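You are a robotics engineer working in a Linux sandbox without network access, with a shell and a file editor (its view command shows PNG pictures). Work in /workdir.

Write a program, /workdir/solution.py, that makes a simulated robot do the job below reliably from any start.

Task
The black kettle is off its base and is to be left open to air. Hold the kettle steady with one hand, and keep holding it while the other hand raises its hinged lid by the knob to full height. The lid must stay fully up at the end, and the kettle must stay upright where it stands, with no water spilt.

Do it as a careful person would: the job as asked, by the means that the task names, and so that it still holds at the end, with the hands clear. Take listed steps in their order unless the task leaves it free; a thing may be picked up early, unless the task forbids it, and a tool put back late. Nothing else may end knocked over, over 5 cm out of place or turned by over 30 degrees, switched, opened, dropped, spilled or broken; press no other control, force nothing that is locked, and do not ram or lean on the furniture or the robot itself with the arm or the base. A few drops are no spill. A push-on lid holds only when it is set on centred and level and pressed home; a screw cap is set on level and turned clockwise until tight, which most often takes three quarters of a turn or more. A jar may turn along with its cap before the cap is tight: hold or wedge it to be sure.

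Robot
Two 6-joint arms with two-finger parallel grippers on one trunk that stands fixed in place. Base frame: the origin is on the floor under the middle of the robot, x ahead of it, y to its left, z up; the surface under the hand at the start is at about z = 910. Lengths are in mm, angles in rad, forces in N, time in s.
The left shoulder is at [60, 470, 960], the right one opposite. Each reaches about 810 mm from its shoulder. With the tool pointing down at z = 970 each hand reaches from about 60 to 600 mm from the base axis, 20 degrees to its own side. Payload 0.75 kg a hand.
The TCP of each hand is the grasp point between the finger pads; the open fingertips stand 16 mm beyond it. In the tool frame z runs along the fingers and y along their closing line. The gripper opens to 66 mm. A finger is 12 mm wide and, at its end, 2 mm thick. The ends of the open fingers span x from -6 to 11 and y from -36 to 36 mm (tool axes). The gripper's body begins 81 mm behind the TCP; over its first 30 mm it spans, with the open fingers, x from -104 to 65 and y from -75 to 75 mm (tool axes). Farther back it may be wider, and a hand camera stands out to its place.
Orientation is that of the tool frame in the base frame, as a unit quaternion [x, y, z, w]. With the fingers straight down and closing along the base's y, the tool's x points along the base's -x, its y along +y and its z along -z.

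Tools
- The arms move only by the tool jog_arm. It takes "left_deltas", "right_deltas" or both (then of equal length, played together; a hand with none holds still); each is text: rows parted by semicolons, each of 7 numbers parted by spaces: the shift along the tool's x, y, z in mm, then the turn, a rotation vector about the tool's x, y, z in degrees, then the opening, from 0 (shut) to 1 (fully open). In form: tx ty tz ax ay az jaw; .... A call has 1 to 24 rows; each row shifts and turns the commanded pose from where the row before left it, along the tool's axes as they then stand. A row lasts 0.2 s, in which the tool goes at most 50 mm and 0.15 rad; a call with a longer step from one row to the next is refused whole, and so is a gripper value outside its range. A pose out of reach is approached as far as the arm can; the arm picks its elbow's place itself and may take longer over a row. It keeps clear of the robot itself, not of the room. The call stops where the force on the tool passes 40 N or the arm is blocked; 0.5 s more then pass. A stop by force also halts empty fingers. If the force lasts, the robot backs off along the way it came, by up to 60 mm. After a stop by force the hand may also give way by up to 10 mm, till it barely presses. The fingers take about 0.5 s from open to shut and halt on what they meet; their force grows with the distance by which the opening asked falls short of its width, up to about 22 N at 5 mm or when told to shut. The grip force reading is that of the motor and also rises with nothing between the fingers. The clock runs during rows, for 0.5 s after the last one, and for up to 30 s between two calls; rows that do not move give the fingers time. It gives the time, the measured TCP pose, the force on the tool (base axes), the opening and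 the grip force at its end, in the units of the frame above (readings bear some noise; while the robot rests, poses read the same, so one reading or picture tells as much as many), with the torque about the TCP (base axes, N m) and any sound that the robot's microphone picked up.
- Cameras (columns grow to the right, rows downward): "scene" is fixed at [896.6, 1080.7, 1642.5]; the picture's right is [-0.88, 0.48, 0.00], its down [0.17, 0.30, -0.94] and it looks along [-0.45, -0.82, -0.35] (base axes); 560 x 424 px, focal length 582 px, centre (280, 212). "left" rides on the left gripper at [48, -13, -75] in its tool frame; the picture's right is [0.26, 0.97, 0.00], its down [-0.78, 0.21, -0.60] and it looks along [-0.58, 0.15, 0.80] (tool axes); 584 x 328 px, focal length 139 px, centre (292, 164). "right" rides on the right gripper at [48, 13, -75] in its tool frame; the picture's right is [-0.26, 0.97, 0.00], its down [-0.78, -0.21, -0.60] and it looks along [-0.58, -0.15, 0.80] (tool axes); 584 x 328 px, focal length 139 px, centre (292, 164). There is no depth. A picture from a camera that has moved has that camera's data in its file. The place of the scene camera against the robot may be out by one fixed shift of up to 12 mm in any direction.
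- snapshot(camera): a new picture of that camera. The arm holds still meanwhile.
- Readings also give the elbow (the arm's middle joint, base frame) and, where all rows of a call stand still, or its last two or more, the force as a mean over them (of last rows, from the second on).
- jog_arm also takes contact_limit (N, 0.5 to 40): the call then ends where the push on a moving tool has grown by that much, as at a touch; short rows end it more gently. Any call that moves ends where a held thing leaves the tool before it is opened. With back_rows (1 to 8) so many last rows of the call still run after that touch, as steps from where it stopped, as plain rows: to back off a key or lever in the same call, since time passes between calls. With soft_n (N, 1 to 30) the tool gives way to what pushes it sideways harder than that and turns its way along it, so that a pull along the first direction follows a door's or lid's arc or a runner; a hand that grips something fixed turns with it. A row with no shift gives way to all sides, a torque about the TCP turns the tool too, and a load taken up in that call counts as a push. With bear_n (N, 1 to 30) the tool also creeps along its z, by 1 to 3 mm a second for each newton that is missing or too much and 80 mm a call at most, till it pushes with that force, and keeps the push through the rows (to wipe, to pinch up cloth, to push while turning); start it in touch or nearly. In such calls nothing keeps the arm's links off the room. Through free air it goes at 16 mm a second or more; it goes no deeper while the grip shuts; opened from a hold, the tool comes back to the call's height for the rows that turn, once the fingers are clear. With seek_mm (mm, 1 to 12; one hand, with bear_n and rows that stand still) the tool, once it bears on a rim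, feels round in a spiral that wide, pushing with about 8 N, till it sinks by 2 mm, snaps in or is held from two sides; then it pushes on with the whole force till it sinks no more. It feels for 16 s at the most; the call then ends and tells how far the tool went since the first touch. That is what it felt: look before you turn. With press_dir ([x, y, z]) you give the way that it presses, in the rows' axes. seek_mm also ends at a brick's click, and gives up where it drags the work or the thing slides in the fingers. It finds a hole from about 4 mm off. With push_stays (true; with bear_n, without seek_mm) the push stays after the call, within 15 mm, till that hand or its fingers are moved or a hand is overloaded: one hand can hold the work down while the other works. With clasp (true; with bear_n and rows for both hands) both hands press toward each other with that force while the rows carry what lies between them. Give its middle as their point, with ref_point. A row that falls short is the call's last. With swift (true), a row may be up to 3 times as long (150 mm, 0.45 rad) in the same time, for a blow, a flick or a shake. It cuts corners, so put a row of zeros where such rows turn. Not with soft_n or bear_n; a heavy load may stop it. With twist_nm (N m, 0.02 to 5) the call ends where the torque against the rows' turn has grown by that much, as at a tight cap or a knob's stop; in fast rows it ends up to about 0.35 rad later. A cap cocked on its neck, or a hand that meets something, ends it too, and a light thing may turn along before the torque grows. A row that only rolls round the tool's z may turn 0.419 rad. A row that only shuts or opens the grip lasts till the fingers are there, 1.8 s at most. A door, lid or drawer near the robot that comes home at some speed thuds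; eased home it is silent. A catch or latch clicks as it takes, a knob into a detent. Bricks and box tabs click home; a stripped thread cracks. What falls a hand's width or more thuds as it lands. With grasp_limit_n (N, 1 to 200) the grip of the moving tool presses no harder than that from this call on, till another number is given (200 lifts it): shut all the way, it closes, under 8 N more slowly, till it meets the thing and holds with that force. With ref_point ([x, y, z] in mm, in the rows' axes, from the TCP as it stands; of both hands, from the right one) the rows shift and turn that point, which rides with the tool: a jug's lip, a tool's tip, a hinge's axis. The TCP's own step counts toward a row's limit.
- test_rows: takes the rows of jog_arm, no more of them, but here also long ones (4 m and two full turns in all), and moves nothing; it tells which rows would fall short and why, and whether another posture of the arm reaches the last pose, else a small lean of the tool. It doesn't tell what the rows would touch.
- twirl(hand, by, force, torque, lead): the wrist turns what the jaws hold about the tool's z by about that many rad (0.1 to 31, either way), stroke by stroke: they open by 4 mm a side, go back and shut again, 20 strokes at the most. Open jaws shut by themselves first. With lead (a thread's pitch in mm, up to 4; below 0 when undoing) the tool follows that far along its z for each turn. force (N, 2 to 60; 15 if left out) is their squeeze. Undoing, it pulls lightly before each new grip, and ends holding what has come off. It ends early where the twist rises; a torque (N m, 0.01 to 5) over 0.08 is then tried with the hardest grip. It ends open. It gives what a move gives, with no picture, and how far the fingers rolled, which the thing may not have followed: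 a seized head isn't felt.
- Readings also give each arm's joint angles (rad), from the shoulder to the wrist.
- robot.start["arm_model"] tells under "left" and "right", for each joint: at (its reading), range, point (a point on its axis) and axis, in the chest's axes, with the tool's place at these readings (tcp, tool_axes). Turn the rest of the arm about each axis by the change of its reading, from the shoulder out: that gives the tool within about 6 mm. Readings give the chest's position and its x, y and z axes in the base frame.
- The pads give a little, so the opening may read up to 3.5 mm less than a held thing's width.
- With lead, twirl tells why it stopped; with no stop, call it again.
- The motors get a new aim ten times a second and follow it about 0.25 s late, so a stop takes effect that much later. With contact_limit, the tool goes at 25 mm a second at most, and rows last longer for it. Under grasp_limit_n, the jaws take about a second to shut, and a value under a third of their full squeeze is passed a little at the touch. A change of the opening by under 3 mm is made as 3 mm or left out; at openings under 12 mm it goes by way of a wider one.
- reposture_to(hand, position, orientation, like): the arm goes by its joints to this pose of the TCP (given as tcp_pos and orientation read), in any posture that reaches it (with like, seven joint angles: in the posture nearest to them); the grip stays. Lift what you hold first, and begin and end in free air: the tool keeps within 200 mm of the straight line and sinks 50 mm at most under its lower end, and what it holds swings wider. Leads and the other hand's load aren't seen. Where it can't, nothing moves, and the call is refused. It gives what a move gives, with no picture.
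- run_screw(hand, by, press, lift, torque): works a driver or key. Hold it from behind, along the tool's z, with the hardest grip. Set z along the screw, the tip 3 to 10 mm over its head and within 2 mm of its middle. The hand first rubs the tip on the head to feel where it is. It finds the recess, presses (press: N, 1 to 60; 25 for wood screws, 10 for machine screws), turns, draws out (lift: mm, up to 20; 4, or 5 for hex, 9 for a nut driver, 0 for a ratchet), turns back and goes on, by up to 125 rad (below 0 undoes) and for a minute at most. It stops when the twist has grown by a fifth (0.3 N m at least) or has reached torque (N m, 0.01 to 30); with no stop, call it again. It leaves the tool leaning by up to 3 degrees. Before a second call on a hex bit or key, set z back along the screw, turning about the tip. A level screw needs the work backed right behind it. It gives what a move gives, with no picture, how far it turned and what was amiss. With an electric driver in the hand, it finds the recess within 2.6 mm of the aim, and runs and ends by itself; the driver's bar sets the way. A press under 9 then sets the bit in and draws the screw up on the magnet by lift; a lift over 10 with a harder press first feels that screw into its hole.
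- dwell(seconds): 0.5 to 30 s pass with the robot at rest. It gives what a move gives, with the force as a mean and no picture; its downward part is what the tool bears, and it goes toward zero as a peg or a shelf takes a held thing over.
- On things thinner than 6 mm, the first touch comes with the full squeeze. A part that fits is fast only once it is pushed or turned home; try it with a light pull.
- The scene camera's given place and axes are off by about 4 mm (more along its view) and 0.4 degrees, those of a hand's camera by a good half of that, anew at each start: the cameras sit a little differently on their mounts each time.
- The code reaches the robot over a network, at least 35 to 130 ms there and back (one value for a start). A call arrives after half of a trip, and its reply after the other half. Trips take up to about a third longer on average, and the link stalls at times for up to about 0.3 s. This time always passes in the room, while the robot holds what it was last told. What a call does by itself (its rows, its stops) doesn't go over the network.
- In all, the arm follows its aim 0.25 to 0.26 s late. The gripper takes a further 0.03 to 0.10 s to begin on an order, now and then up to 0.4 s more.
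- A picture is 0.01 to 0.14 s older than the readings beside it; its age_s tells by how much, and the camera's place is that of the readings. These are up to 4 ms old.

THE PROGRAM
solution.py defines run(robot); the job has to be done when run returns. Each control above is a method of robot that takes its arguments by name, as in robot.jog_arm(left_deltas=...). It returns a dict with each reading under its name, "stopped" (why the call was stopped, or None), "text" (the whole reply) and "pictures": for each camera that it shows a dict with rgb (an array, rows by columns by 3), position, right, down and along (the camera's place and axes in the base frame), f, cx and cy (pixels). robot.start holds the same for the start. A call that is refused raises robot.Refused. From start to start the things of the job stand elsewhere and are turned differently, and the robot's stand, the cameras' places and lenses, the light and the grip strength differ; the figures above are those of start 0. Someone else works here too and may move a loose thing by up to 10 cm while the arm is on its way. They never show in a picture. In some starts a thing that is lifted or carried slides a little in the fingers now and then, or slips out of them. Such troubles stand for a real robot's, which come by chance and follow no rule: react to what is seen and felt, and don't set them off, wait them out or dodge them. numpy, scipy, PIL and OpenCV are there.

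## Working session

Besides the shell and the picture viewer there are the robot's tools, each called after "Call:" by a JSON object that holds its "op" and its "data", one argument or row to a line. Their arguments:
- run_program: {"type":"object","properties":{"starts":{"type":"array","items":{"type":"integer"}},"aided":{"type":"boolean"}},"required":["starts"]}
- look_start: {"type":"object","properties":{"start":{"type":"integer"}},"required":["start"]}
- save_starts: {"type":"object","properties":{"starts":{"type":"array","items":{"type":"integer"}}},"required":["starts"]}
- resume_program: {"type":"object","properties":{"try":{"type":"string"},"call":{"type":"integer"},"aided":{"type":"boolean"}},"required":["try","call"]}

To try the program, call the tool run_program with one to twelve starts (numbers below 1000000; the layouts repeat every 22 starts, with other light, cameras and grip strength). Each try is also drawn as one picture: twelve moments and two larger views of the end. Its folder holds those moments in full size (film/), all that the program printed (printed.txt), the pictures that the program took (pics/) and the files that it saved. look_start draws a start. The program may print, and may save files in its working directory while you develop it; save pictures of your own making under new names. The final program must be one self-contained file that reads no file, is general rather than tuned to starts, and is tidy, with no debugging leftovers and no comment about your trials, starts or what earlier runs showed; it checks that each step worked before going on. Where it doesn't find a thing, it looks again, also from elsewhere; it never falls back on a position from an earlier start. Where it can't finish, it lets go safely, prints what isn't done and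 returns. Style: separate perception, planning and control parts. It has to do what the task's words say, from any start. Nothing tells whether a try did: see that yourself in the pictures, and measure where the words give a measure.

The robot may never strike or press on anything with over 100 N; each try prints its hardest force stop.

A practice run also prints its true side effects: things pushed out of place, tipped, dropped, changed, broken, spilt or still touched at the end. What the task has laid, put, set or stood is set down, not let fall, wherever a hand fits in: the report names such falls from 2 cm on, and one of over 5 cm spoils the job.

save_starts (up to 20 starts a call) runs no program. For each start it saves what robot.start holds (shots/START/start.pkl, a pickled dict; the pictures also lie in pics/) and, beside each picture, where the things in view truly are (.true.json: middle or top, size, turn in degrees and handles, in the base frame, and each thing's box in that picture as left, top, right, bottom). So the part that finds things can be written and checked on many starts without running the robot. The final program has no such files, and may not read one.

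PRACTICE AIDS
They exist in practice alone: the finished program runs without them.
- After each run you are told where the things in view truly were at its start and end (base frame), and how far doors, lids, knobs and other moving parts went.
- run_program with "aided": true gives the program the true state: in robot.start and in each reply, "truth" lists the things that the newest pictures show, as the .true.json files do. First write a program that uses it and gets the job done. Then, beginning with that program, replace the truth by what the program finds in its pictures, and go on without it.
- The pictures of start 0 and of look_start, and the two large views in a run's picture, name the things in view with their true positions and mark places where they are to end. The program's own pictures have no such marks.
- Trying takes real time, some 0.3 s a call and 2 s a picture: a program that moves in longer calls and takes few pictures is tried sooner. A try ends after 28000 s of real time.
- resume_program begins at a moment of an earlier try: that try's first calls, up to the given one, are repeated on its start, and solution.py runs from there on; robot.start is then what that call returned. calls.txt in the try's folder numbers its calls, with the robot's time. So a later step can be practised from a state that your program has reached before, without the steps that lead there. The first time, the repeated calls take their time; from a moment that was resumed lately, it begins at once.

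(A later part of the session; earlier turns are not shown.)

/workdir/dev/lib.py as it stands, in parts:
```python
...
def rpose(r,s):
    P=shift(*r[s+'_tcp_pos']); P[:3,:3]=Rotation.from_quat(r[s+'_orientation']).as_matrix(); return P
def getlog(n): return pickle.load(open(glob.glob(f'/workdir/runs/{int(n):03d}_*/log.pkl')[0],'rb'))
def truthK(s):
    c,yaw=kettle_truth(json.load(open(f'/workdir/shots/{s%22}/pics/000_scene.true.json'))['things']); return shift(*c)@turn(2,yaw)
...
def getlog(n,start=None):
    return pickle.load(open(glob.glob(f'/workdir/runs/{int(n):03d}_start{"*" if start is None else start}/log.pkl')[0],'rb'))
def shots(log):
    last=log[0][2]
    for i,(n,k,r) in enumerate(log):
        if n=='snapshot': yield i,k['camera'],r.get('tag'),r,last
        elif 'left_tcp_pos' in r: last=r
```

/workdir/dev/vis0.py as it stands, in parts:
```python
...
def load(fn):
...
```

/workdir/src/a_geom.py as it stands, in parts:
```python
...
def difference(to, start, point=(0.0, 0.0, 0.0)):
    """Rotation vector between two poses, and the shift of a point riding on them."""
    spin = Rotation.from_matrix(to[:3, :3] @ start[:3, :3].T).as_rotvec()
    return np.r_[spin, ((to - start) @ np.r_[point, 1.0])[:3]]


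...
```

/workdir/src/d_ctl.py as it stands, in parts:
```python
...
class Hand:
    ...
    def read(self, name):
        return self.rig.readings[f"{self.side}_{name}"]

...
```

```bash
cd /workdir && cat src/d_ctl.py dev/hook.py dev/exp6.py dev/mk.sh dev/lib.py dev/tp.py
```

```text
# ----------------------------------------------------------------------------
# Control
# ----------------------------------------------------------------------------

class Rig:
    """The robot with its latest readings."""

    def __init__(self, robot):
        self.robot = robot
        self.readings = robot.start
        self.hands = {side: Hand(self, side) for side in SIDES}
        self.arms = {side: hand.arm for side, hand in self.hands.items()}

    def look(self, camera):
        view = View(self.robot.snapshot(camera=camera)["pictures"][camera])
        for side, hand in self.hands.items():
            view.cover_fingers(hand.pose, hand.width, 2)
            if side != camera:
                view.cover_spheres(*hand.spheres)
        return view

    def other(self, hand):
        return self.hands[SIDES[hand.side == SIDES[0]]]


class Hand:
    """One arm, moved by absolute poses.

    Its joints are soft and stick: each trails its command by a sag, plus some play
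    in the direction that it last moved. The commands are given ahead by that much.
    """
    SAG_LIMITS = np.array([[-10, -32, -14, -25, -25, -25], [10, 4, 18, 25, 25, 25]]) * 1e-3

    def __init__(self, rig, side):
        self.rig, self.side = rig, side
        self.arm = Arm(rig.readings, side)
        self.command = self.pose
        self.jaw = JAW_MAX
        self.sag = np.zeros(6)
        self.sense = np.zeros(6)

    def read(self, name):
        return self.rig.readings[f"{self.side}_{name}"]

    @property
    def pose(self):
        pose = shift(*self.read("tcp_pos"))
        pose[:3, :3] = Rotation.from_quat(self.read("orientation")).as_matrix()
        return pose

    @property
    def joints(self):
        return self.arm.solve(self.pose)[0]

    @property
    def width(self):
        return self.read("gripper_width")

    @property
    def spheres(self):
        return self.arm.spheres(self.joints, self.width)

    def play(self, pose):
        """Half the width of each joint's dead band; the shoulder's grows with its load."""
        return np.array([2, np.linalg.norm(pose[:2, 3] - self.arm.shoulder[:2]) / 30, 8, 3, 3, 3]) * 1e-3

    def send(self, commands, **options):
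        """Commands these poses, one a row; False if the robot stopped on the way."""
        rows, last = [], self.command
        for pose in subdivided(last, commands, 45.0, 0.14):
            step = difference(np.linalg.inv(last) @ pose, np.eye(4))
            rows.append(" ".join(f"{n:.4f}" for n in (*step[3:], *np.degrees(step[:3]), self.jaw / JAW_MAX)))
            last = pose
        for first in range(0, len(rows), 24):
            deltas = {f"{self.side}_deltas": ";".join(rows[first:first + 24])}
            self.rig.readings = self.rig.robot.jog_arm(**deltas, **options)
            if self.rig.readings["stopped"]:
                self.command = self.pose
                return False
        self.command = last
        return True

    def follow(self, poses, pace, pull=None):
        """Leads the tool through these poses at pace mm a row; False if the robot stopped on the way.

        In free air the sag is measured anew. In touch, pull is the shift of the command against the load.
        """
        commands, last = [], self.joints
        for pose in subdivided(self.pose, poses, pace, pace / 250):
            joints = self.arm.solve(pose)[0]
            self.sense = np.clip(self.sense + (joints - last) / 0.002, -1, 1)
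            commands.append(self.arm.links(joints + self.sag + self.sense * self.play(pose))[2])
            last = joints
        if pull is not None:
            return self.send(shift(*pull) @ np.array(commands))
        arrived = self.send(commands)
        if arrived:
            lag = self.arm.solve(self.command)[0] - self.joints
            self.sag = np.clip(lag - self.sense * self.play(self.pose), *self.SAG_LIMITS)
        return arrived

    def settle(self, target, tolerance, pace=8.0, tries=3):
        """Goes straight to a pose and corrects what is left; returns the distance that remains."""
        for _ in range(tries):
            if np.linalg.norm(difference(target, self.pose)[3:]) < tolerance or not self.follow([target], pace):
                break
        return np.linalg.norm(difference(target, self.pose)[3:])

    def set_jaw(self, opening, **options):
        self.jaw = opening
        self.send([self.command], **options)

    def travel(self, goal, kettle, lid):
        """Goes to a pose by a free way."""
        route = plan_route(self.arm, self.pose, goal, self.jaw, kettle, lid, self.rig.other(self).spheres)
        if len(route) and not self.follow(route, 30.0):
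            raise Failed(f"the {self.side} arm was stopped on its way")


import pickle,sys,os
sys.path.insert(0,'/workdir/dev')
from kin import kettle_truth
np.set_printoptions(precision=1,suppress=True,linewidth=200)
class Rec:
    def __init__(s,robot): s._r=robot; s.start=robot.start; s.Refused=robot.Refused; s.log=[('start',{},robot.start)]
    def __getattr__(s,n):
        def f(**k):
            r=getattr(s._r,n)(**k); s.log.append((n,k,r))
            if r.get('stopped'): print('   STOPPED',n,r['stopped'])
            return r
        return f
    def save(s): pickle.dump(s.log,open('log.pkl','wb'))
def truth_of(r):
    t=r['truth']; return t if isinstance(t,list) else t['things']
def true_pose(r):
    c,yaw=kettle_truth(truth_of(r)); return shift(*c)@turn(2,yaw)
def desc(g):
    z=g.pose[:3,2]
    return f"{g.side} {g.part.name} b={np.degrees(np.arctan2(-z[1],-z[0])):.0f} p={np.degrees(np.arcsin(-z[2])):.0f} cam={'up' if g.pose[2,0]>0 else 'dn'} c={g.cost:.1f}"
def run(robot):
    robot=Rec(robot)
    try: go(robot)
    finally: robot.save()
def go(robot):
    rig=Rig(robot); K=true_pose(robot.start)
    def tr():
        r=robot.snapshot(camera='scene'); T=truth_of(r)
        l=[x for x in T if x['name']=='kettle lid']; k=[x for x in T if x['name']=='kettle']
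        return (l[0]['now'] if l else None, (k[0]['centre'],k[0]['yaw'],k[0]['tilt']) if k else None)
    def look(cam,tag):
        v=rig.look(cam); robot.log[-1][2]['tag']=tag; return v
    G=np.array([450,-20.])
    for h in rig.hands.values():
        h.follow([lookout_pose(h.arm,G,300)],30)
    for cam in ('left','right','scene'): look(cam,'survey')
    try: K=true_pose(robot.log[-1][2])
    except Exception as e: print('no truth',e)
    hold,lift=plan_job(rig.arms,K); print(desc(hold),'|',desc(lift))
    def take(g,partner):
        h=rig.hands[g.side]
        h.travel(hover_pose(h.arm,g,K,0),K,0)
        v=look(g.side,'hover')
        E=align(v,K,K,doubt(K,h.pose[:3,3],3.5,4),reaches=(16,16,14,10,7,5,3,3,2))
        d=difference(E,K,g.pose[:3,3]); print('hover update',np.degrees(d[:3]),d[3:])
        g=revise(h.arm,g,E,partner); print(desc(g))
        h.travel(E@g.at(STANDOFF),E,0)
        for back in (STANDOFF,25,0):
            if back==25: h.set_jaw(g.part.opening)
            left=h.settle(E@g.at(back),3 if back else 2,tries=1 if back else 3)
            v=look(g.side,f'b{back:.0f}')
            E2=align(v,E,E,doubt(E,h.pose[:3,3],1.5,3 if back==STANDOFF else 2),reaches=(10,7,5,3,2) if back==STANDOFF else (7,5,3,2))
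            d=difference(E2,E,g.pose[:3,3]); print(back,'left',round(left,1),'update',np.degrees(d[:3]),d[3:],'sag',1000*h.sag,h.read('wrist_force')); E=E2
        h.settle(E@g.at(0),2,tries=2)
        p=h.pose; print('err',(np.linalg.inv(E@g.at(0))@p)[:3,3]); h.set_jaw(0); h.send([h.command]*2)
        print('closed',h.width,h.read('finger_force'),(np.linalg.inv(p)@h.pose)[:3,3],tr()); look(g.side,'closed')
        return h,E,g
    hh,Eh,hold=take(hold,lift)
    lh,El,lift=take(lift,hold)
    grip=np.linalg.inv(El)@lh.pose
    for a in (6,15,25,35,45,55,65,74,80,84,88):
        T=El@lid_pose(np.radians(a))@grip
        ok=lh.follow([T],5,pull=np.zeros(3))
        p=carry(np.linalg.inv(El)@lh.pose@np.linalg.inv(grip),KNOB[None])[0]-HINGE
        print(a,'ang',round(np.degrees(np.arctan2(p[2],-p[0])-np.arctan2(23,74.2)),1),'r',round(np.hypot(p[0],p[2]),1),'v',round(p[1],1),'w',lh.width,'F',np.array(lh.read('wrist_force'))@K[:3,:3],hh.width,tr() if a in(6,45,80,88) else '')
        if a in(45,88): look('left',f'arc{a}'); look('right',f'arc{a}')
        if not ok: break
    lh.set_jaw(lift.part.opening)
    lh.follow([lh.pose@shift(z=-STANDOFF)],10); lh.set_jaw(JAW_MAX); print('back',tr()); look(lift.side,'back'); look(hold.side,'held')
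    lh.travel(lookout_pose(lh.arm,K[:3,3],300),K,LID_OPEN); look(lift.side,'watch')
    hh.set_jaw(hold.part.opening); hh.follow([hh.pose@shift(z=-STANDOFF)],10); hh.set_jaw(JAW_MAX); look(hold.side,'back')
    hh.travel(lookout_pose(hh.arm,K[:3,3],300),K,LID_OPEN)
    for cam in ('left','right','scene'): look(cam,'end')
#!/bin/bash
cd /workdir; cat src/a_geom.py src/b_see.py src/c_plan.py src/d_ctl.py dev/hook.py $1 > solution.py
import sys,pickle,json,time,glob
sys.path.insert(0,'/workdir/dev')
exec(''.join(open(f'/workdir/src/{n}.py').read() for n in('a_geom','b_see','c_plan','d_ctl')))
from kin import kettle_truth
from PIL import Image, ImageDraw
np.set_printoptions(precision=1,suppress=True,linewidth=220)
def rpose(r,s):
    P=shift(*r[s+'_tcp_pos']); P[:3,:3]=Rotation.from_quat(r[s+'_orientation']).as_matrix(); return P
def getlog(n): return pickle.load(open(glob.glob(f'/workdir/runs/{int(n):03d}_*/log.pkl')[0],'rb'))
def truthK(s):
    c,yaw=kettle_truth(json.load(open(f'/workdir/shots/{s%22}/pics/000_scene.true.json'))['things']); return shift(*c)@turn(2,yaw)
def sheet(ims,fn='/workdir/dev/m.png',cols=4):
    w,h=ims[0].size; W=Image.new('RGB',(w*cols,h*((len(ims)+cols-1)//cols)))
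    for k,i in enumerate(ims): W.paste(i,((k%cols)*w,(k//cols)*h))
    W.save(fn)
def bright(rgb,g=0.6): return Image.fromarray((255*(rgb/255.)**g).astype(np.uint8))
def getlog(n,start=None):
    return pickle.load(open(glob.glob(f'/workdir/runs/{int(n):03d}_start{"*" if start is None else start}/log.pkl')[0],'rb'))
def shots(log):
    last=log[0][2]
    for i,(n,k,r) in enumerate(log):
        if n=='snapshot': yield i,k['camera'],r.get('tag'),r,last
        elif 'left_tcp_pos' in r: last=r
exec(open('/workdir/dev/lib.py').read())
log=getlog(sys.argv[1],sys.argv[2]); want=sys.argv[3].split(','); ims=[]
for i,cam,tag,r,last in shots(log):
    if f'{cam}:{tag}' in want or f'{cam}:*' in want or str(i) in want:
        im=bright(r['pictures'][cam]['rgb'],0.55)
        im=im.crop((132,20,452,260)).resize((480,360),Image.LANCZOS) if cam!='scene' else im.resize((480,360))
        ImageDraw.Draw(im).text((3,3),f"#{i} {cam} {tag}",fill=(255,0,0)); ims.append(im)
sheet(ims,fn=sys.argv[4] if len(sys.argv)>4 else '/workdir/dev/m.png')
```

```bash
cd /workdir && cat runs/014_start23/printed.txt && ls runs/014_start23 && python dev/tp.py 14 23 'left:closed,right:closed,left:arc45,right:arc45,left:arc88,right:arc88,left:back,right:back,left:held,right:held,left:watch,right:watch' && cat dev/exp7.py | head -50
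```

```text
right spout b=-180 p=48 cam=dn c=2.2 | left knob b=65 p=14 cam=up c=0.9
hover update [-1.5 -0.8  6.1] [-10.3  -4.3  -5.3]
right spout b=-180 p=48 cam=dn c=2.5
70.0 left 0.7 update [ 0.3 -0.2 -0.6] [1.1 0.9 1.6] sag [ -4.  -17.5   3.3  12.7  -0.5  -0.9] [-2.5, -1.9, -9.9]
25 left 1.7 update [ 0.1 -0.7 -0.3] [0.7 0.4 0.2] sag [ -2.7 -17.7   8.7  14.6 -10.5  -3.2] [4.1, 0.7, 7.5]
0 left 2.8 update [-0.4 -0.6 -0.1] [0.7 0.7 1.1] sag [  7.2 -25.5  12.8  12.2 -11.2  -1.3] [1.7, -2.1, -6.4]
err [-0.9  0.3  0.5]
closed 18.9 21.3 [ 0.7 -2.1  0. ] (-0.0, ([495.0, -33.0, 1008.0], 86.0, 0))
hover update [ 2.5 -0.7 -1.7] [-5.9 -1.6 -6.8]
left knob b=65 p=14 cam=up c=0.9
70.0 left 1.1 update [ 0.5 -0.7  0.3] [0.5 1.4 2.8] sag [  3.2 -21.1  -5.2  -6.8  -6.1   0.8] [-1.2, -0.2, 4.1]
25 left 4.3 update [ 0.1 -0.9 -0. ] [0.2 0.1 1.4] sag [  4.5 -21.6 -14.  -15.1 -10.1  10.8] [-10.3, 18.9, -4.7]
0 left 1.0 update [-0.6 -0.9  0.1] [ 0.8  0.1 -0.3] sag [  0.3 -20.7 -14.   -9.    3.5   5.8] [-12.0, 19.7, -4.8]
err [0.7 0.4 0.1]
closed 20.1 22.0 [ 0.6 -0.8  0.8] (0.0, ([494.0, -33.0, 1008.0], 87.0, 0))
6 ang 2.3 r 77.8 v 1.3 w 20.4 F [-23.3 -14.3   1.6] 18.3 (0.7, ([494.0, -33.0, 1008.0], 87.0, 0))
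15 ang 14.2 r 78.5 v 0.5 w 20.1 F [-17.7 -11.1  -0.9] 17.1 
25 ang 23.3 r 77.5 v 0.5 w 20.1 F [-17.  -11.   -2.3] 16.8 
35 ang 31.0 r 76.1 v 0.0 w 19.8 F [-14.7 -13.2  -4. ] 16.8 
45 ang 39.6 r 74.4 v -0.2 w 19.8 F [-18.3 -13.2  -3.6] 16.8 (39.6, ([491.0, -34.0, 1008.0], 90.0, 0))
55 ang 50.0 r 73.2 v 0.5 w 19.5 F [-14.2  -9.9  -4.2] 16.5 
65 ang 60.3 r 72.9 v 1.1 w 19.5 F [-12.7  -8.5  -4.9] 16.5 
74 ang 70.4 r 73.1 v 1.9 w 19.5 F [-11.1  -7.2  -4.9] 16.5 
80 ang 76.0 r 74.6 v 2.4 w 19.2 F [-2.4  2.3 -3.2] 16.2 (73.0, ([490.0, -33.0, 1009.0], 90.0, 1))
84 ang 80.0 r 74.6 v 2.7 w 19.2 F [-3.   2.4  3.2] 16.2 
88 ang 83.7 r 74.9 v 2.3 w 19.2 F [0.7 3.7 4. ] 16.2 (80.1, ([490.0, -33.0, 1009.0], 90.0, 1))
back (2.9, ([487.0, -32.0, 1008.0], 91.0, 0))
calls.txt
film
film.png
log.pkl
pics
printed.txt
solution.py
def go(robot):
    rig=Rig(robot); K=true_pose(robot.start)
    def look(cam,tag):
        v=rig.look(cam); robot.log[-1][2]['tag']=tag; return v
    hold,g=plan_job(rig.arms,K); print(desc(g))
    h=rig.hands[g.side]
    h.travel(hover_pose(h.arm,g,K,0),K,0)
    v=look(g.side,'hover')
    E=align(v,K,K,doubt(K,h.pose[:3,3],3.5,4),reaches=(16,16,14,10,7,5,3,3,2))
    h.travel(E@g.at(STANDOFF),E,0)
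    for back in (STANDOFF,25,0):
        if back==25: h.set_jaw(g.part.opening)
        left=h.settle(E@g.at(back),3 if back else 2,tries=1 if back else 3)
        v=look(g.side,f'b{back:.0f}')
        E=align(v,E,E,doubt(E,h.pose[:3,3],1.5,3 if back==STANDOFF else 2),reaches=(10,7,5,3,2) if back==STANDOFF else (7,5,3,2))
    off=lambda: (np.linalg.inv(E)@h.pose)[:3,3]-KNOB
    h.settle(E@shift(z=9)@g.at(0),1.5)
    for dz in (5,2.5,0,-2.5,-5,-7.5,-10,-14):
        h.follow([E@shift(z=dz)@g.at(0)],3,pull=np.zeros(3)); a=off()
        h.set_jaw(0); h.send([h.command]*2); w=h.width; b=off()
        if dz in(0,-14): look(g.side,f'closed{dz}')
        h.set_jaw(g.part.opening)
        print(dz,'open',a,'closed',b,'w',w)
    h.follow([E@g.at(STANDOFF)],10)
```

View /workdir/dev/m.png

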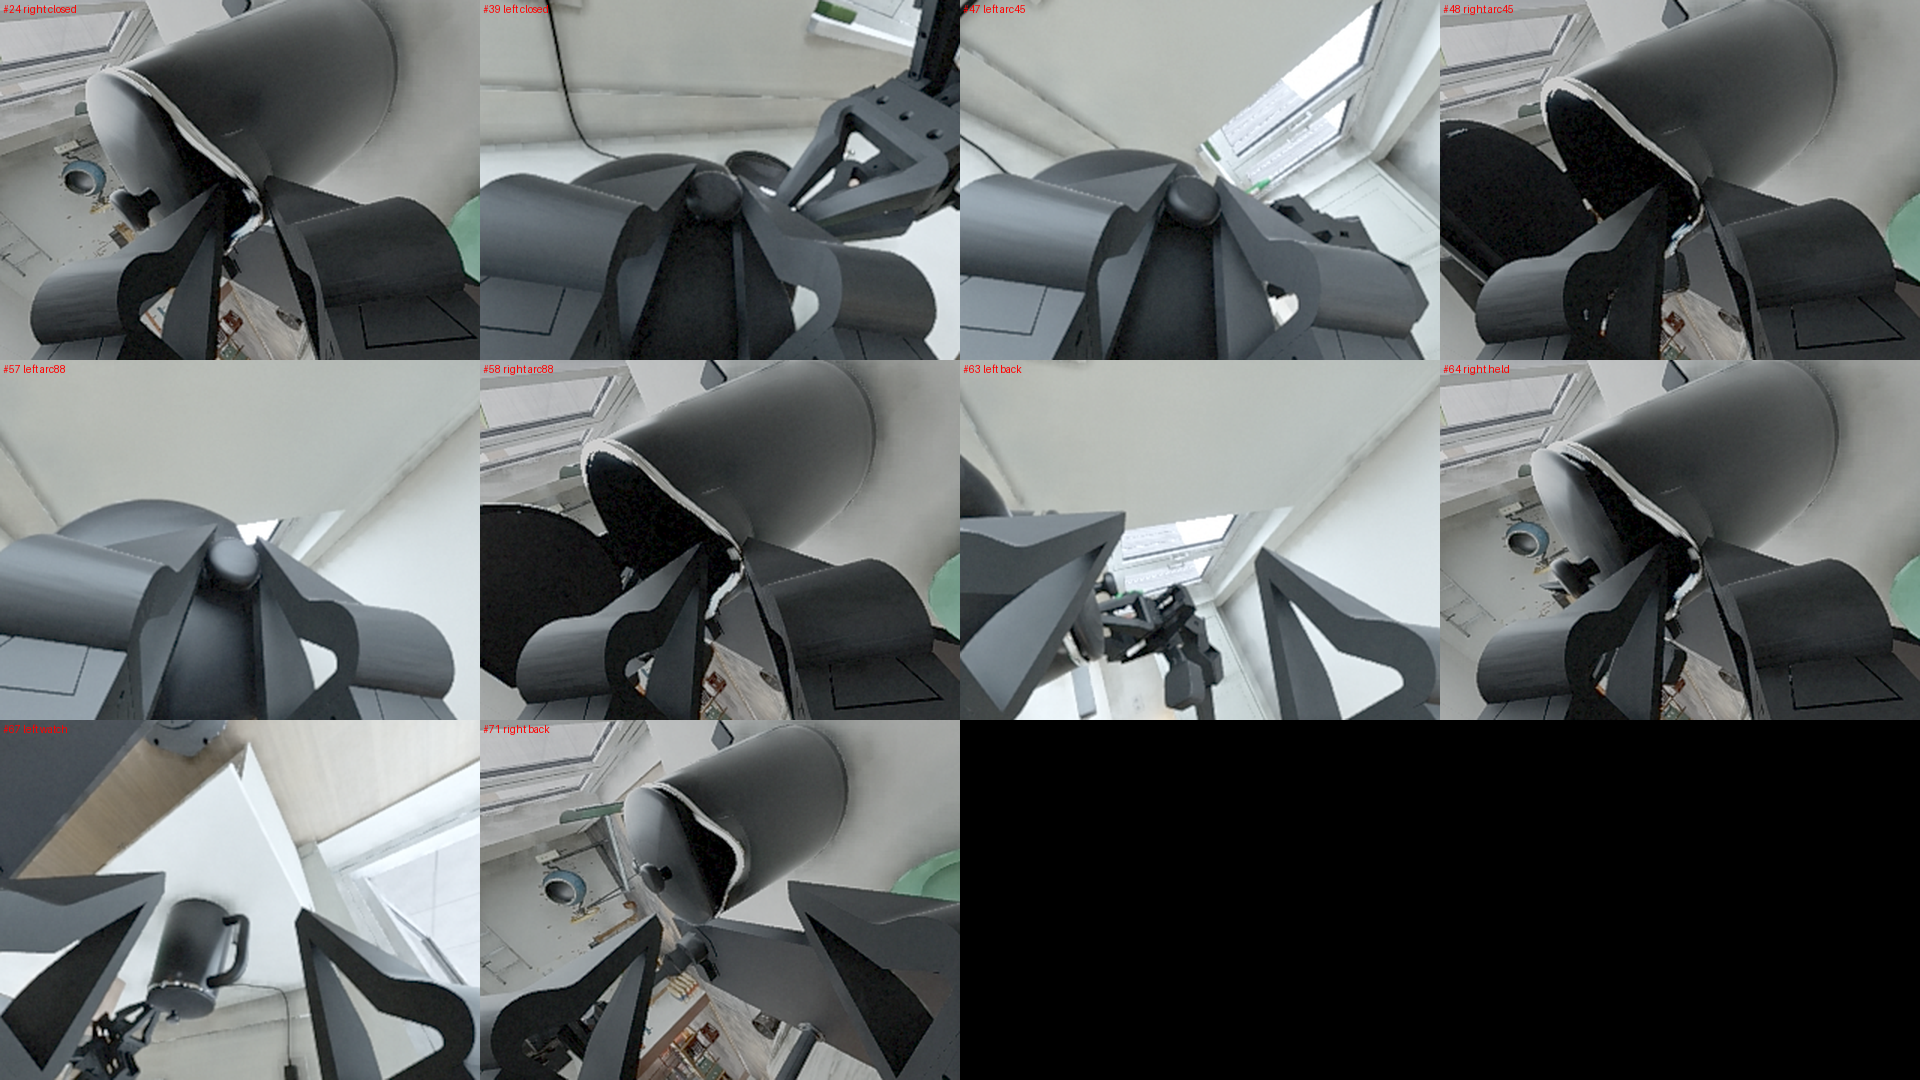

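```bash
cd /workdir && cat > dev/t8.py <<'EOF'
exec(open('/workdir/dev/lib.py').read())
log=getlog(sys.argv[1],sys.argv[2]); side=sys.argv[3]; a,b=int(sys.argv[4]),int(sys.argv[5])
K=truthK(int(sys.argv[2]))
for i,(n,k,r) in enumerate(log):
    if a<=i<=b and n=='jog_arm':
        P=np.linalg.inv(K)@rpose(r,side)
        rows=k.get(side+'_deltas','')
        print(i,r['time'],'pos',P[:3,3],'z',P[:3,2]*100,'y',P[:3,1]*100,'w',r[side+'_gripper_width'],'F',np.array(r[side+'_wrist_force'])@K[:3,:3],len(rows.split(';')),rows.split(';')[0][:70], r['text'][-80:] if 'sound' in r['text'] else '')
EOF
python dev/t8.py 14 23 left 50 66; python - <<'EOF'
import pickle
log=pickle.load(open('/workdir/runs/014_start23/log.pkl','rb'))
for i in (55,59,60,61): 
    print(i,log[i][0],log[i][1]); print(log[i][2]['text'][:900])
EOF
```

```text
50 67.5 pos [ 37.    7.4 267.9] z [-45.  -84.9  27.6] y [-42.5  47.5  77.1] w 19.5 F [-12.7  -8.5  -4.9] 10 -5.7160 -2.4596 -0.1791 0.3728 -0.0877 -0.4979 0.0000 
51 69.8 pos [ 49.3   8.1 270.8] z [-40.6 -84.9  33.9] y [-28.7  47.1  83.4] w 19.5 F [-11.1  -7.2  -4.9] 9 -5.4768 -2.5226 -0.9405 0.4006 -0.1198 -0.3893 0.0000 
52 71.6 pos [ 56.3   8.5 272.8] z [-37.6 -84.6  37.8] y [-20.1  47.3  85.8] w 19.2 F [-2.4  2.3 -3.2] 6 -4.2179 -2.3479 -1.7921 0.5058 0.0180 -0.9005 0.0000 
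54 73.2 pos [ 61.4   8.7 272.8] z [-35.1 -84.1  41.2] y [-13.8  48.2  86.5] w 19.2 F [-3.   2.4  3.2] 5 -6.1007 -4.0593 -1.8006 0.6973 -0.3568 -0.3105 0.0000 
55 74.7 pos [ 66.2   8.2 272.7] z [-32.2 -84.   43.7] y [-8.6 48.5 87. ] w 19.2 F [0.7 3.7 4. ] 5 -4.2713 -0.4884 -1.6313 -0.0633 -0.0630 -0.3072 0.0000 
59 76.3 pos [ 66.1   8.7 273.1] z [-32.1 -83.8  44.1] y [-8.5 49.  86.8] w 42.3 F [0.8 1.1 1.4] 1 0.0000 0.0000 0.0000 -0.0000 -0.0000 -0.0000 0.6364 
60 78.6 pos [ 90.   66.9 249.4] z [-31.1 -83.6  45.3] y [-8.6 49.9 86.2] w 42.3 F [-13.1 -11.8  -3.2] 7 1.8277 26.7644 -8.1671 -2.2505 0.4748 0.0663 0.6364 
61 80.3 pos [ 90.5  67.2 249.8] z [-31.  -83.7  45.2] y [-8.5 49.8 86.3] w 66.0 F [-1.8 -1.3 -0.7] 1 -0.0000 -0.0000 0.0000 -0.0000 -0.0000 0.0000 1.0000 
65 86.0 pos [259.2  99.1 396.3] z [ 48.1 -75.4  44.7] y [25.3 60.7 75.3] w 66.0 F [ 1.1  0.  -7.9] 24 -2.2021 -1.0414 -21.7494 0.2979 0.1361 -0.3122 1.0000 
66 91.0 pos [210.4 215.  291.5] z [-14.3 -14.8 -97.9] y [ 71.3 -70.1   0.2] w 66.0 F [  3.1   4.  -11.6] 22 11.2069 0.5776 7.6889 2.3763 4.5711 -0.4267 1.0000 
55 jog_arm {'left_deltas': '-4.2713 -0.4884 -1.6313 -0.0633 -0.0630 -0.3072 0.0000;2.2657 -0.2116 -0.0970 -0.2220 0.4523 -0.7912 0.0000;2.2859 -0.2000 -0.0802 -0.2163 0.4572 -0.7968 0.0000;2.3278 -0.2115 -0.0632 -0.2041 0.4684 -0.8091 0.0000;2.3700 -0.2209 -0.0457 -0.1925 0.4799 -0.8207 0.0000'}
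time: 74.7
left_tcp_pos: [493.2, 3.9, 1182.7]
left_orientation: [0.484, 0.218, 0.533, 0.659]
left_wrist_force: [-3.6, 1.1, 4.0]
left_moment: [0.53, 0.18, -0.36]
left_gripper_width: 19.2
left_finger_force: 22.0
left_joint angles: [0.955, 0.476, 0.0, 1.447, -2.588, 0.935, 0.733]
left_elbow: [170.0, 314.0, 1198.9]
right_tcp_pos: [481.0, -132.2, 1102.4]
right_orientation: [0.935, -0.016, 0.025, -0.354]
right_wrist_force: [3.5, -2.6, 8.1]
right_moment: [-0.56, 0.43, -0.24]
right_gripper_width: 16.2
right_finger_force: 22.0
right_joint angles: [0.466, 0.354, 0.0, 1.112, 0.625, 1.299, -2.697]
right_elbow: [203.1, -397.9, 1221.0]
left joints allow a turn about the tool's z of: [3.665, -2.269]
chest position: [0.0, 0.3, 960.1]
chest axes: [[1.0, 0.0, 0.0001], [0.0, 1.0, -0.0001], [-0.0001, 0.0001, 1.0]]
59 jog_arm {'left_deltas': '0.0000 0.0000 0.0000 -0.0000 -0.0000 -0.0000 0.6364'}
time: 76.3
left_tcp_pos: [492.7, 3.9, 1183.1]
left_orientation: [0.482, 0.217, 0.534, 0.66]
left_wrist_force: [-1.0, 0.9, 1.4]
left_mean force: [-0.61, 1.05, 1.23]
left_moment: [0.26, 0.39, -0.08]
left_gripper_width: 42.3
left_finger_force: 0.0
left_joint angles: [0.956, 0.476, 0.0, 1.447, -2.59, 0.939, 0.733]
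left_elbow: [170.0, 314.0, 1198.9]
right_tcp_pos: [480.0, -130.3, 1102.3]
right_orientation: [0.935, -0.013, 0.024, -0.354]
right_wrist_force: [3.8, -0.9, 7.3]
right_mean force: [3.31, -0.9, 6.89]
right_moment: [-0.61, 0.27, -0.23]
right_gripper_width: 15.9
right_finger_force: 21.8
right_joint angles: [0.469, 0.356, 0.0, 1.112, 0.625, 1.299, -2.7]
right_elbow: [202.9, -397.1, 1220.8]
left joints allow a turn about the tool's z of: [3.665, -2.269]
chest position: [0.1, 0.3, 960.1]
chest axes: [[1.0, 0.0, 0.0], [0.0, 1.0, -0.0001], [0.0, 0.0001, 1.0]]
60 jog_arm {'left_deltas': '1.8277 26.7644 -8.1671 -2.2505 0.4748 0.0663 0.6364;0.0762 -0.2079 -9.9800 0.0272 0.0035 -0.0044 0.6364;0.0769 -0.2074 -9.9820 0.0278 0.0034 -0.0047 0.6364;0.1954 -0.3289 -9.9840 0.0633 0.0371 -0.0323 0.6364;0.3652 -0.4979 -9.9861 0.1107 0.0839 -0.0638 0.6364;0.4575 -0.5829 -9.9879 0.1317 0.1062 -0.0711 0.6364;0.1315 -0.2490 -9.9885 0.0316 0.0072 0.0025 0.6364'}
time: 78.6
left_tcp_pos: [437.2, 33.6, 1159.4]
left_orientation: [0.476, 0.217, 0.539, 0.66]
left_wrist_force: [10.4, -14.2, -3.2]
left_moment: [0.12, -0.01, -0.14]
left_gripper_width: 42.3
left_finger_force: 0.1
left_joint angles: [1.025, 0.353, 0.0, 1.747, -2.585, 1.138, 0.777]
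left_elbow: [143.0, 334.1, 1221.0]
right_tcp_pos: [480.0, -130.2, 1102.3]
right_orientation: [0.935, -0.013, 0.024, -0.354]
right_wrist_force: [2.3, -1.3, 6.7]
right_moment: [-0.48, 0.12, -0.4]
right_gripper_width: 15.9
right_finger_force: 21.8
right_joint angles: [0.469, 0.356, 0.0, 1.112, 0.627, 1.299, -2.7]
right_elbow: [202.9, -397.1, 1220.8]
left joints allow a turn about the tool's z of: [3.84, -2.269]
chest position: [0.1, 0.2, 960.1]
chest axes: [[1.0, 0.0, 0.0], [0.0, 1.0, 0.0], [0.0, 0.0, 1.0]]
61 jog_arm {'left_deltas': '-0.0000 -0.0000 0.0000 -0.0000 -0.0000 0.0000 1.0000'}
time: 80.3
left_tcp_pos: [437.0, 34.1, 1159.8]
left_orientation: [0.476, 0.218, 0.539, 0.66]
left_wrist_force: [1.1, -1.9, -0.7]
left_mean force: [1.63, -2.48, -0.12]
left_moment: [-0.01, -0.08, 0.01]
left_gripper_width: 66.0
left_finger_force: 0.1
left_joint angles: [1.025, 0.351, 0.0, 1.749, -2.583, 1.138, 0.777]
left_elbow: [143.0, 334.1, 1221.0]
right_tcp_pos: [480.0, -130.2, 1102.3]
right_orientation: [0.935, -0.013, 0.024, -0.354]
right_wrist_force: [2.6, -0.7, 6.7]
right_mean force: [2.51, -1.35, 7.28]
right_moment: [-0.5, 0.06, -0.38]
right_gripper_width: 15.9
right_finger_force: 22.2
right_joint angles: [0.469, 0.356, 0.0, 1.112, 0.627, 1.299, -2.7]
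right_elbow: [202.9, -397.1, 1220.8]
left joints allow a turn about the tool's z of: [3.84, -2.269]
chest position: [0.1, 0.2, 960.1]
chest axes: [[1.0, 0.0, 0.0], [0.0, 1.0, 0.0], [0.0, 0.0, 1.0]]
```

```bash
cd /workdir && python - <<'EOF'
import pickle,glob
for f in sorted(glob.glob('runs/01[24]*/log.pkl')):
    log=pickle.load(open(f,'rb'))
    keys=set()
    for i,(n,k,r) in enumerate(log):
        keys|=set(r.keys())
        t=r.get('text','')
        for l in t.split('\n'):
            if any(w in l.lower() for w in ('sound','thud','click','hear','micro')): print(f,i,l)
print(keys)
for i in (53,56,62):
    r=log[i][2]
log=pickle.load(open('runs/014_start23/log.pkl','rb'))
t=log[56][2]['truth']; t=t if isinstance(t,list) else t['things']
for x in t:
    if 'kettle' in x['name']: print(x)
EOF
for s in 7 22 24 25 26 27 28; do echo == $s; grep -E '^(74|80|84|88|back)' runs/014_start$s/printed.txt; done
```

```text
{'left_joint angles', 'right_wrist_force', 'left_tcp_pos', 'pictures', "right joints allow a turn about the tool's z of", 'chest position', 'left_elbow', 'tag', 'right_mean force', "left joints allow a turn about the tool's z of", 'right_orientation', 'left_orientation', 'left_gripper_width', 'right_elbow', 'right_joint angles', 'stopped', 'truth', 'arm_model', 'right_tcp_pos', 'right_moment', 'left_finger_force', 'right_finger_force', 'taken', 'left_moment', 'right_gripper_width', 'left_mean force', 'time', 'text', 'left_wrist_force', 'chest axes'}
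{'name': 'kettle', 'centre': [490.0, -33.0, 1009.0], 'size': [219.0, 156.0, 196.0], 'yaw': 90.0, 'tilt': 1, 'foot_top_z': [910.0, 1108.0], 'handles': [[490.0, 60.0, 1025.0]]}
{'name': 'kettle lid', 'centre': [490.0, -15.0, 1167.0], 'handles': [[490.0, 6.0, 1188.0]], 'moves': 'turns', 'axis': [-1.0, 0.0, 0.0], 'pivot': [490.0, -4.0, 1110.0], 'now': 80.1, 'shut_open': [0.0, 82.0]}
{'name': 'kettle switch', 'centre': [587.0, -8.0, 933.0], 'handles': [[591.0, -6.0, 937.0]], 'moves': 'turns', 'axis': [-0.5, 0.87, 0.01], 'pivot': [553.0, -28.0, 933.0], 'now': 0.0, 'shut_open': [0.0, 14.0]}
{'name': 'kettle base', 'centre': [680.0, -338.0, 921.0], 'size': [179.0, 179.0, 23.0], 'yaw': 90.0, 'tilt': 0, 'foot_top_z': [910.0, 933.0]}
{'name': 'kettle base cord', 'centre': [821.0, -80.0, 959.0], 'corners': [[879.0, -17.0, 1014.0], [877.0, -15.0, 964.0], [710.0, -238.0, 918.0], [710.0, -238.0, 918.0]], 'top_z': 1120.0}
== 7
74 ang 80.0 r 76.4 v -0.7 w 21.0 F [  2.9 -17.7  -4.1] 16.9 
80 ang 85.2 r 76.4 v -0.7 w 20.9 F [  0.4 -13.7  -6.3] 16.9 (79.9, ([484.0, -140.0, 1008.0], 34.0, 0))
84 ang 86.2 r 76.1 v -0.8 w 20.0 F [  0.4 -13.6  -2.8] 16.9 
88 ang 89.1 r 75.7 v -0.9 w 19.6 F [-1.  -4.4  2.4] 16.9 (82.0, ([484.0, -139.0, 1008.0], 34.0, 0))
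back (82.0, ([484.0, -139.0, 1008.0], 34.0, 0))
== 22
74 ang 78.1 r 84.0 v 3.3 w 18.4 F [-3.   6.8  9.8] 18.1 
80 ang 84.5 r 85.0 v 2.5 w 18.4 F [-1.4  7.9  9.1] 18.1 (79.4, ([469.0, -11.0, 1008.0], -59.0, 0))
84 ang 87.3 r 85.4 v 2.1 w 18.3 F [-1.8 11.1 10.6] 18.0 
88 ang 87.7 r 86.2 v -0.4 w 18.3 F [-4.2 10.1 10.4] 17.8 (82.0, ([469.0, -12.0, 1009.0], -59.0, 1))
back (81.8, ([469.0, -11.0, 1008.0], -59.0, 0))
== 24
74 ang 72.5 r 79.2 v -1.4 w 19.8 F [-17.5  18.1   1.9] 14.3 
80 ang 78.5 r 80.1 v -1.6 w 19.8 F [-17.   18.5   2.3] 14.3 (73.3, ([505.0, -75.0, 1008.0], -88.0, 1))
84 ang 82.4 r 80.3 v -1.6 w 19.8 F [-16.5  16.7   2. ] 14.3 
88 ang 86.4 r 80.6 v -1.3 w 19.8 F [-15.8  15.9   2.7] 14.3 (81.6, ([505.0, -75.0, 1008.0], -88.0, 0))
back (81.8, ([506.0, -75.0, 1008.0], -88.0, 0))
== 25
74 ang 71.4 r 82.2 v -1.6 w 21.3 F [-2.9  6.7 10.7] 20.4 
80 ang 77.2 r 82.4 v -1.3 w 21.3 F [-4.8  1.8  7.1] 20.4 (77.0, ([375.0, -47.0, 1008.0], -154.0, 0))
84 ang 81.1 r 82.3 v -1.2 w 21.3 F [-4.4  1.4  6.5] 20.4 
88 ang 83.3 r 82.8 v -2.0 w 21.3 F [-3.7  4.8 10.1] 20.4 (82.0, ([374.0, -47.0, 1009.0], -154.0, 1))
back (81.7, ([375.0, -48.0, 1008.0], -155.0, 0))
== 26
74 ang 71.0 r 76.9 v 0.1 w 20.9 F [-1.8 -6.6  8.5] 22.2 
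80 ang 77.2 r 76.7 v -0.3 w 20.9 F [-1.1 -7.1  7.7] 22.2 (78.6, ([451.0, 71.0, 1009.0], 146.0, 1))
84 ang 80.7 r 76.8 v -0.2 w 20.9 F [-2.  -7.2  9.6] 22.2 
88 ang 81.7 r 76.9 v 0.9 w 20.8 F [-2.3 -7.2  9. ] 22.1 (82.0, ([450.0, 70.0, 1010.0], 145.0, 2))
back (82.0, ([452.0, 72.0, 1008.0], 146.0, 0))
== 27
74 ang 71.9 r 77.6 v -4.2 w 19.2 F [ 1.4 -5.1  5. ] 23.1 
80 ang 78.8 r 77.8 v -4.0 w 19.2 F [ 5.1 -7.4  6.9] 23.1 (74.9, ([429.0, 43.0, 1008.0], 2.0, 0))
84 ang 82.2 r 78.0 v -3.7 w 19.1 F [ 17.7 -13.5   0. ] 23.1 
88 ang 86.0 r 78.4 v -3.0 w 19.1 F [ 18.7 -13.6   0. ] 23.1 (81.9, ([428.0, 43.0, 1008.0], 2.0, 0))
back (81.8, ([429.0, 43.0, 1008.0], 2.0, 0))
== 28
74 ang 70.0 r 83.4 v -0.0 w 19.2 F [-2.2 12.9 11. ] 18.9 
80 ang 76.2 r 83.6 v 0.3 w 19.2 F [-3.1 11.2 11.1] 18.9 (75.4, ([374.0, -110.0, 1008.0], -156.0, 0))
84 ang 80.1 r 83.8 v 0.3 w 19.2 F [-2.1 12.9 11.8] 18.9 
88 ang 82.9 r 83.8 v -0.4 w 19.2 F [-1.2  9.2 12.4] 18.9 (82.0, ([374.0, -110.0, 1008.0], -156.0, 0))
back (81.8, ([375.0, -110.0, 1008.0], -156.0, 0))
```

```bash
cd /workdir && head -12 runs/014_start22/printed.txt; python - <<'EOF'
import sys
sys.argv=['x']
exec(open('/workdir/dev/lib.py').read())
for s in (7,22,23,24,25,26,27,28):
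    log=getlog(14,s); K=truthK(s)
    idx=[i for i,cam,tag,r,last in shots(log) if tag=='arc88'][0]
    hold=[cam for i,cam,tag,r,last in shots(log) if tag=='closed'][0]
    js=[i for i in range(idx) if log[i][0]=='jog_arm'][-6:]
    print(s,hold,open(f'/workdir/runs/014_start{s}/printed.txt').readline().strip())
    for a,b in zip(js,js[1:]):
        d=difference(np.linalg.inv(K)@rpose(log[b][2],hold),np.linalg.inv(K)@rpose(log[a][2],hold))
        print('    ',np.degrees(d[:3]),d[3:],np.array(log[b][2][hold+'_wrist_force'])@K[:3,:3])
EOF
```

```text
left spout b=-180 p=48 cam=dn c=2.2 | right knob b=-60 p=26 cam=up c=0.6
hover update [-1.9 -3.4 -1. ] [ 4.7 -6.2 11. ]
left spout b=-180 p=48 cam=dn c=2.2
70.0 left 2.3 update [ 1.4 -0.6 -0.6] [-3.5  0.7 -0.8] sag [  0.5 -13.6  -1.8  -6.9  -4.1   4.1] [1.8, 0.2, 7.2]
25 left 0.8 update [ 0.4  0.2 -0.9] [-1.7 -0.3  0. ] sag [  2.7 -11.3  -5.5 -12.1  -2.4   8.5] [-10.0, 12.2, -7.0]
0 left 5.1 update [-0.5 -0.1  0.2] [ 0.8 -1.4  0.4] sag [ -3.9   4.    8.2 -13.4   9.1   8.7] [-5.7, 9.7, 5.3]
err [-1.5 -2.4 -4.2]
closed 18.1 22.1 [2.3 2.8 3.8] (-0.0, ([469.0, -10.0, 1008.0], -59.0, 0))
hover update [ 0.3 -1.2  0.3] [1.4 2.9 0.4]
right knob b=-60 p=26 cam=up c=0.6
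70.0 left 1.0 update [-0.5 -0.5 -0.2] [-0.4 -1.3 -0.4] sag [ -1.2 -26.6  11.5  22.2  -9.7 -12.5] [13.7, 13.0, 4.0]
25 left 3.2 update [ 0.2 -0.7  0.2] [-0.7  0.4 -1. ] sag [ -2.2 -19.3  -5.6  21.1  -1.   -9. ] [-11.7, -13.8, -5.2]
7 right right spout b=-180 p=48 cam=dn c=2.2 | left knob b=75 p=9 cam=up c=4.3
     [0. 0. 0.] [ 0.2  0.2 -0.2] [-0.4 -0.4  4.3]
     [0. 0. 0.] [0.  0.2 0.1] [ 0.1 -0.6  5.1]
     [0. 0. 0.] [0. 0. 0.] [-1.4  0.3  4.8]
     [0. 0. 0.] [0.1 0.1 0. ] [-0.4 -0.7  3.9]
     [0. 0. 0.] [ 0.1 -0.1  0. ] [ 0.9 -1.   3.8]
22 left left spout b=-180 p=48 cam=dn c=2.2 | right knob b=-60 p=26 cam=up c=0.6
     [0. 0. 0.] [ 0.1  0.  -0.1] [-2.5  3.2 13.2]
     [ 0.1  0.  -0.1] [ 0.2 -0.1  0.1] [-1.8  3.  12. ]
     [ 0.1 -0.2  0.1] [ 0.2 -0.1  0. ] [-0.3  3.3 12.1]
     [0. 0. 0.] [ 0.2 -0.4  0.3] [-0.8  2.3 11.7]
     [-0.2 -0.1 -0.2] [ 0.4 -1.4  0.4] [-0.6  3.1 12.9]
23 right right spout b=-180 p=48 cam=dn c=2.2 | left knob b=65 p=14 cam=up c=0.9
     [ 0.   0.  -0.1] [-0.1  0.2  0.1] [-3.  -3.5  8.7]
     [0.1 0.  0. ] [0.1 0.1 0. ] [-1.5 -2.4  7. ]
     [-0.1 -0.1 -0. ] [-0.2 -0.2  0.3] [-1.6 -3.1  8.7]
     [-0.   0.1 -0. ] [ 0.1  0.  -0.1] [-1.5 -4.3  8.1]
     [-0.1 -0.1 -0.1] [-0.2 -0.4  0.1] [-2.2 -3.7  8.1]
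24 left left spout b=-167 p=39 cam=dn c=2.9 | right knob b=-85 p=14 cam=up c=0.2
     [0. 0. 0.] [ 0.1 -0.   0.1] [-0.4 -1.7  2.5]
     [ 0.   0.  -0.1] [ 0.1 -0.1  0. ] [-0.8 -1.   2.6]
     [-0.  -0.   0.1] [0. 0. 0.] [-0.2 -0.9  2.9]
     [0. 0. 0.] [-0.1  0.2 -0.1] [-0.  -0.3  3.7]
     [-0.  -0.   0.1] [-0.1  0.1 -0.1] [-1.7 -0.4  2.9]
25 right right handle b=-0 p=10 cam=dn c=0.0 | left knob b=-115 p=20 cam=up c=0.0
     [ 0.1 -0.   0.1] [-0.  -0.1 -0.2] [2.8 2.1 2.5]
     [-0.1  0.  -0.1] [-0.1  0.3  0. ] [2.2 2.2 1.8]
     [-0.1  0.  -0.1] [-0.1  0.2  0. ] [1.5 2.5 2. ]
     [0. 0. 0.] [-0.  -0.1  0. ] [1.9 1.6 2.1]
     [ 0.  -0.2  0.1] [ 0.5 -0.3 -0.3] [4.4 2.4 1.6]
26 left left handle b=-30 p=10 cam=dn c=0.1 | right knob b=65 p=20 cam=up c=0.1
     [-0.   0.1 -0. ] [0.1 0.3 0.1] [ 2.7 -0.6  1.1]
     [-0.2  0.1  0. ] [-0.1  0.4 -0.1] [3.9 0.4 1.6]
     [ 0.1 -0.1 -0.1] [0.  0.1 0.1] [2.7 1.3 2. ]
     [-0.1  0.1 -0.1] [-0.   0.2  0. ] [4.8 0.8 1.9]
     [-0.2 -0.  -0. ] [ 0.3  0.2 -0.5] [ 5.1 -0.2  1.1]
27 right right handle b=-100 p=10 cam=dn c=1.1 | left knob b=65 p=14 cam=up c=0.2
     [0.  0.1 0.1] [-0.  -0.1 -0.1] [ 3.3  2.1 -0.1]
     [-0.  -0.  -0.1] [0.  0.1 0. ] [2.8 2.3 0.4]
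     [0. 0. 0.] [-0.  -0.1  0. ] [ 1.8  3.1 -0.1]
     [0. 0. 0.] [-0.1  0.2  0.1] [2.9 2.  0.2]
     [0. 0. 0.] [-0.1  0.   0.2] [2.5 0.7 0.6]
28 right right handle b=10 p=10 cam=dn c=0.0 | left knob b=-65 p=26 cam=up c=0.1
     [0. 0. 0.] [0. 0. 0.] [3.1 1.4 1.2]
     [0. 0. 0.] [-0.  -0.1  0. ] [3.1 1.5 2.3]
     [0. 0. 0.] [-0.1  0.   0. ] [2.4 0.8 1. ]
     [0. 0. 0.] [0.  0.1 0. ] [1.6 1.6 0.6]
     [ 0.2 -0.   0.1] [ 0.1 -0.3 -0.1] [3.8 1.7 1. ]
```

```bash
cd /workdir && python dev/tp.py 14 22 'left:hover,left:b70,left:b25,left:b0,left:closed' && python dev/t8.py 14 22 left 8 26 | cut -c1-150
```

```text
8 13.9 pos [-108.5    1.2  254.4] z [ 71.6   1.1 -69.8] y [-69.8   2.5 -71.5] w 66.0 F [0.8 1.6 7.2] 19 -0.4246 -1.3976 0.0164 0.4000 -0.1218 0.2180 1
10 14.9 pos [-108.     1.   252.6] z [ 71.4   1.8 -70. ] y [-70.    3.  -71.4] w 34.0 F [-2.6 -0.2  4.6] 1 0.0000 -0.0000 -0.0000 -0.0000 -0.0000 -0.0
11 16.6 pos [-79.8  -2.9 220.2] z [ 70.1   2.3 -71.3] y [-71.3   5.9 -69.9] w 34.0 F [-15.6  -2.1  -7. ] 6 0.8144 0.3832 8.2289 -0.1607 -0.4565 0.6845
13 18.1 pos [-63.4  -2.4 210.2] z [ 70.2   1.5 -71.2] y [-71.1   7.3 -70. ] w 33.6 F [-19.2  -3.4  -1.5] 4 1.0304 -0.2276 6.2573 -0.0033 0.4028 0.0485
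14 18.8 pos [-61.5  -1.9 208.2] z [ 71.    1.6 -70.4] y [-70.3   7.2 -70.8] w 34.2 F [ 2.3  4.3 19.4] 1 2.5096 10.9228 9.3400 -1.3409 0.4859 -0.2886 0
15 19.5 pos [-62.4  -2.3 207.7] z [ 70.7   1.5 -70.7] y [-70.7   6.8 -70.4] w 36.1 F [-11.2   0.2   5.3] 1 2.0471 5.5825 3.1333 -1.4688 0.4079 -0.2863
17 20.3 pos [-62.3  -2.4 207.8] z [ 70.6   1.6 -70.8] y [-70.7   6.4 -70.4] w 35.9 F [-1.3  3.  17. ] 1 1.5714 0.0259 2.4624 0.0937 0.2007 -0.1814 0.5
18 21.1 pos [-62.   -2.3 207.9] z [ 70.9   1.5 -70.5] y [-70.4   6.3 -70.7] w 35.4 F [ 1.4  3.7 19.1] 1 1.4072 -0.3080 0.7102 0.2067 0.2013 0.5041 0.5
19 22.4 pos [-61.4  -4.4 203.1] z [ 70.2   0.4 -71.2] y [-71.1   6.6 -70. ] w 18.1 F [-1.6  4.7 14.8] 1 0.0000 0.0000 0.0000 0.0000 -0.0000 0.0000 0.0
20 23.4 pos [-61.4  -4.4 203.1] z [ 70.4   0.6 -71. ] y [-70.9   6.5 -70.2] w 18.1 F [-2.7  3.6 14.8] 2 0.0000 0.0000 0.0000 0.0000 -0.0000 0.0000 0.0
23 28.9 pos [-61.4  -4.4 203. ] z [ 70.4   0.6 -71. ] y [-70.9   6.5 -70.2] w 18.1 F [-3.5  3.5 14.8] 1  
24 31.3 pos [-61.4  -4.4 203. ] z [ 70.4   0.4 -71. ] y [-70.9   6.4 -70.2] w 18.1 F [-2.3  3.5 15.2] 1  
26 37.6 pos [-61.3  -4.4 203. ] z [ 70.4   0.4 -71. ] y [-70.9   6.4 -70.2] w 18.1 F [-3.4  2.7 13.5] 1  
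```

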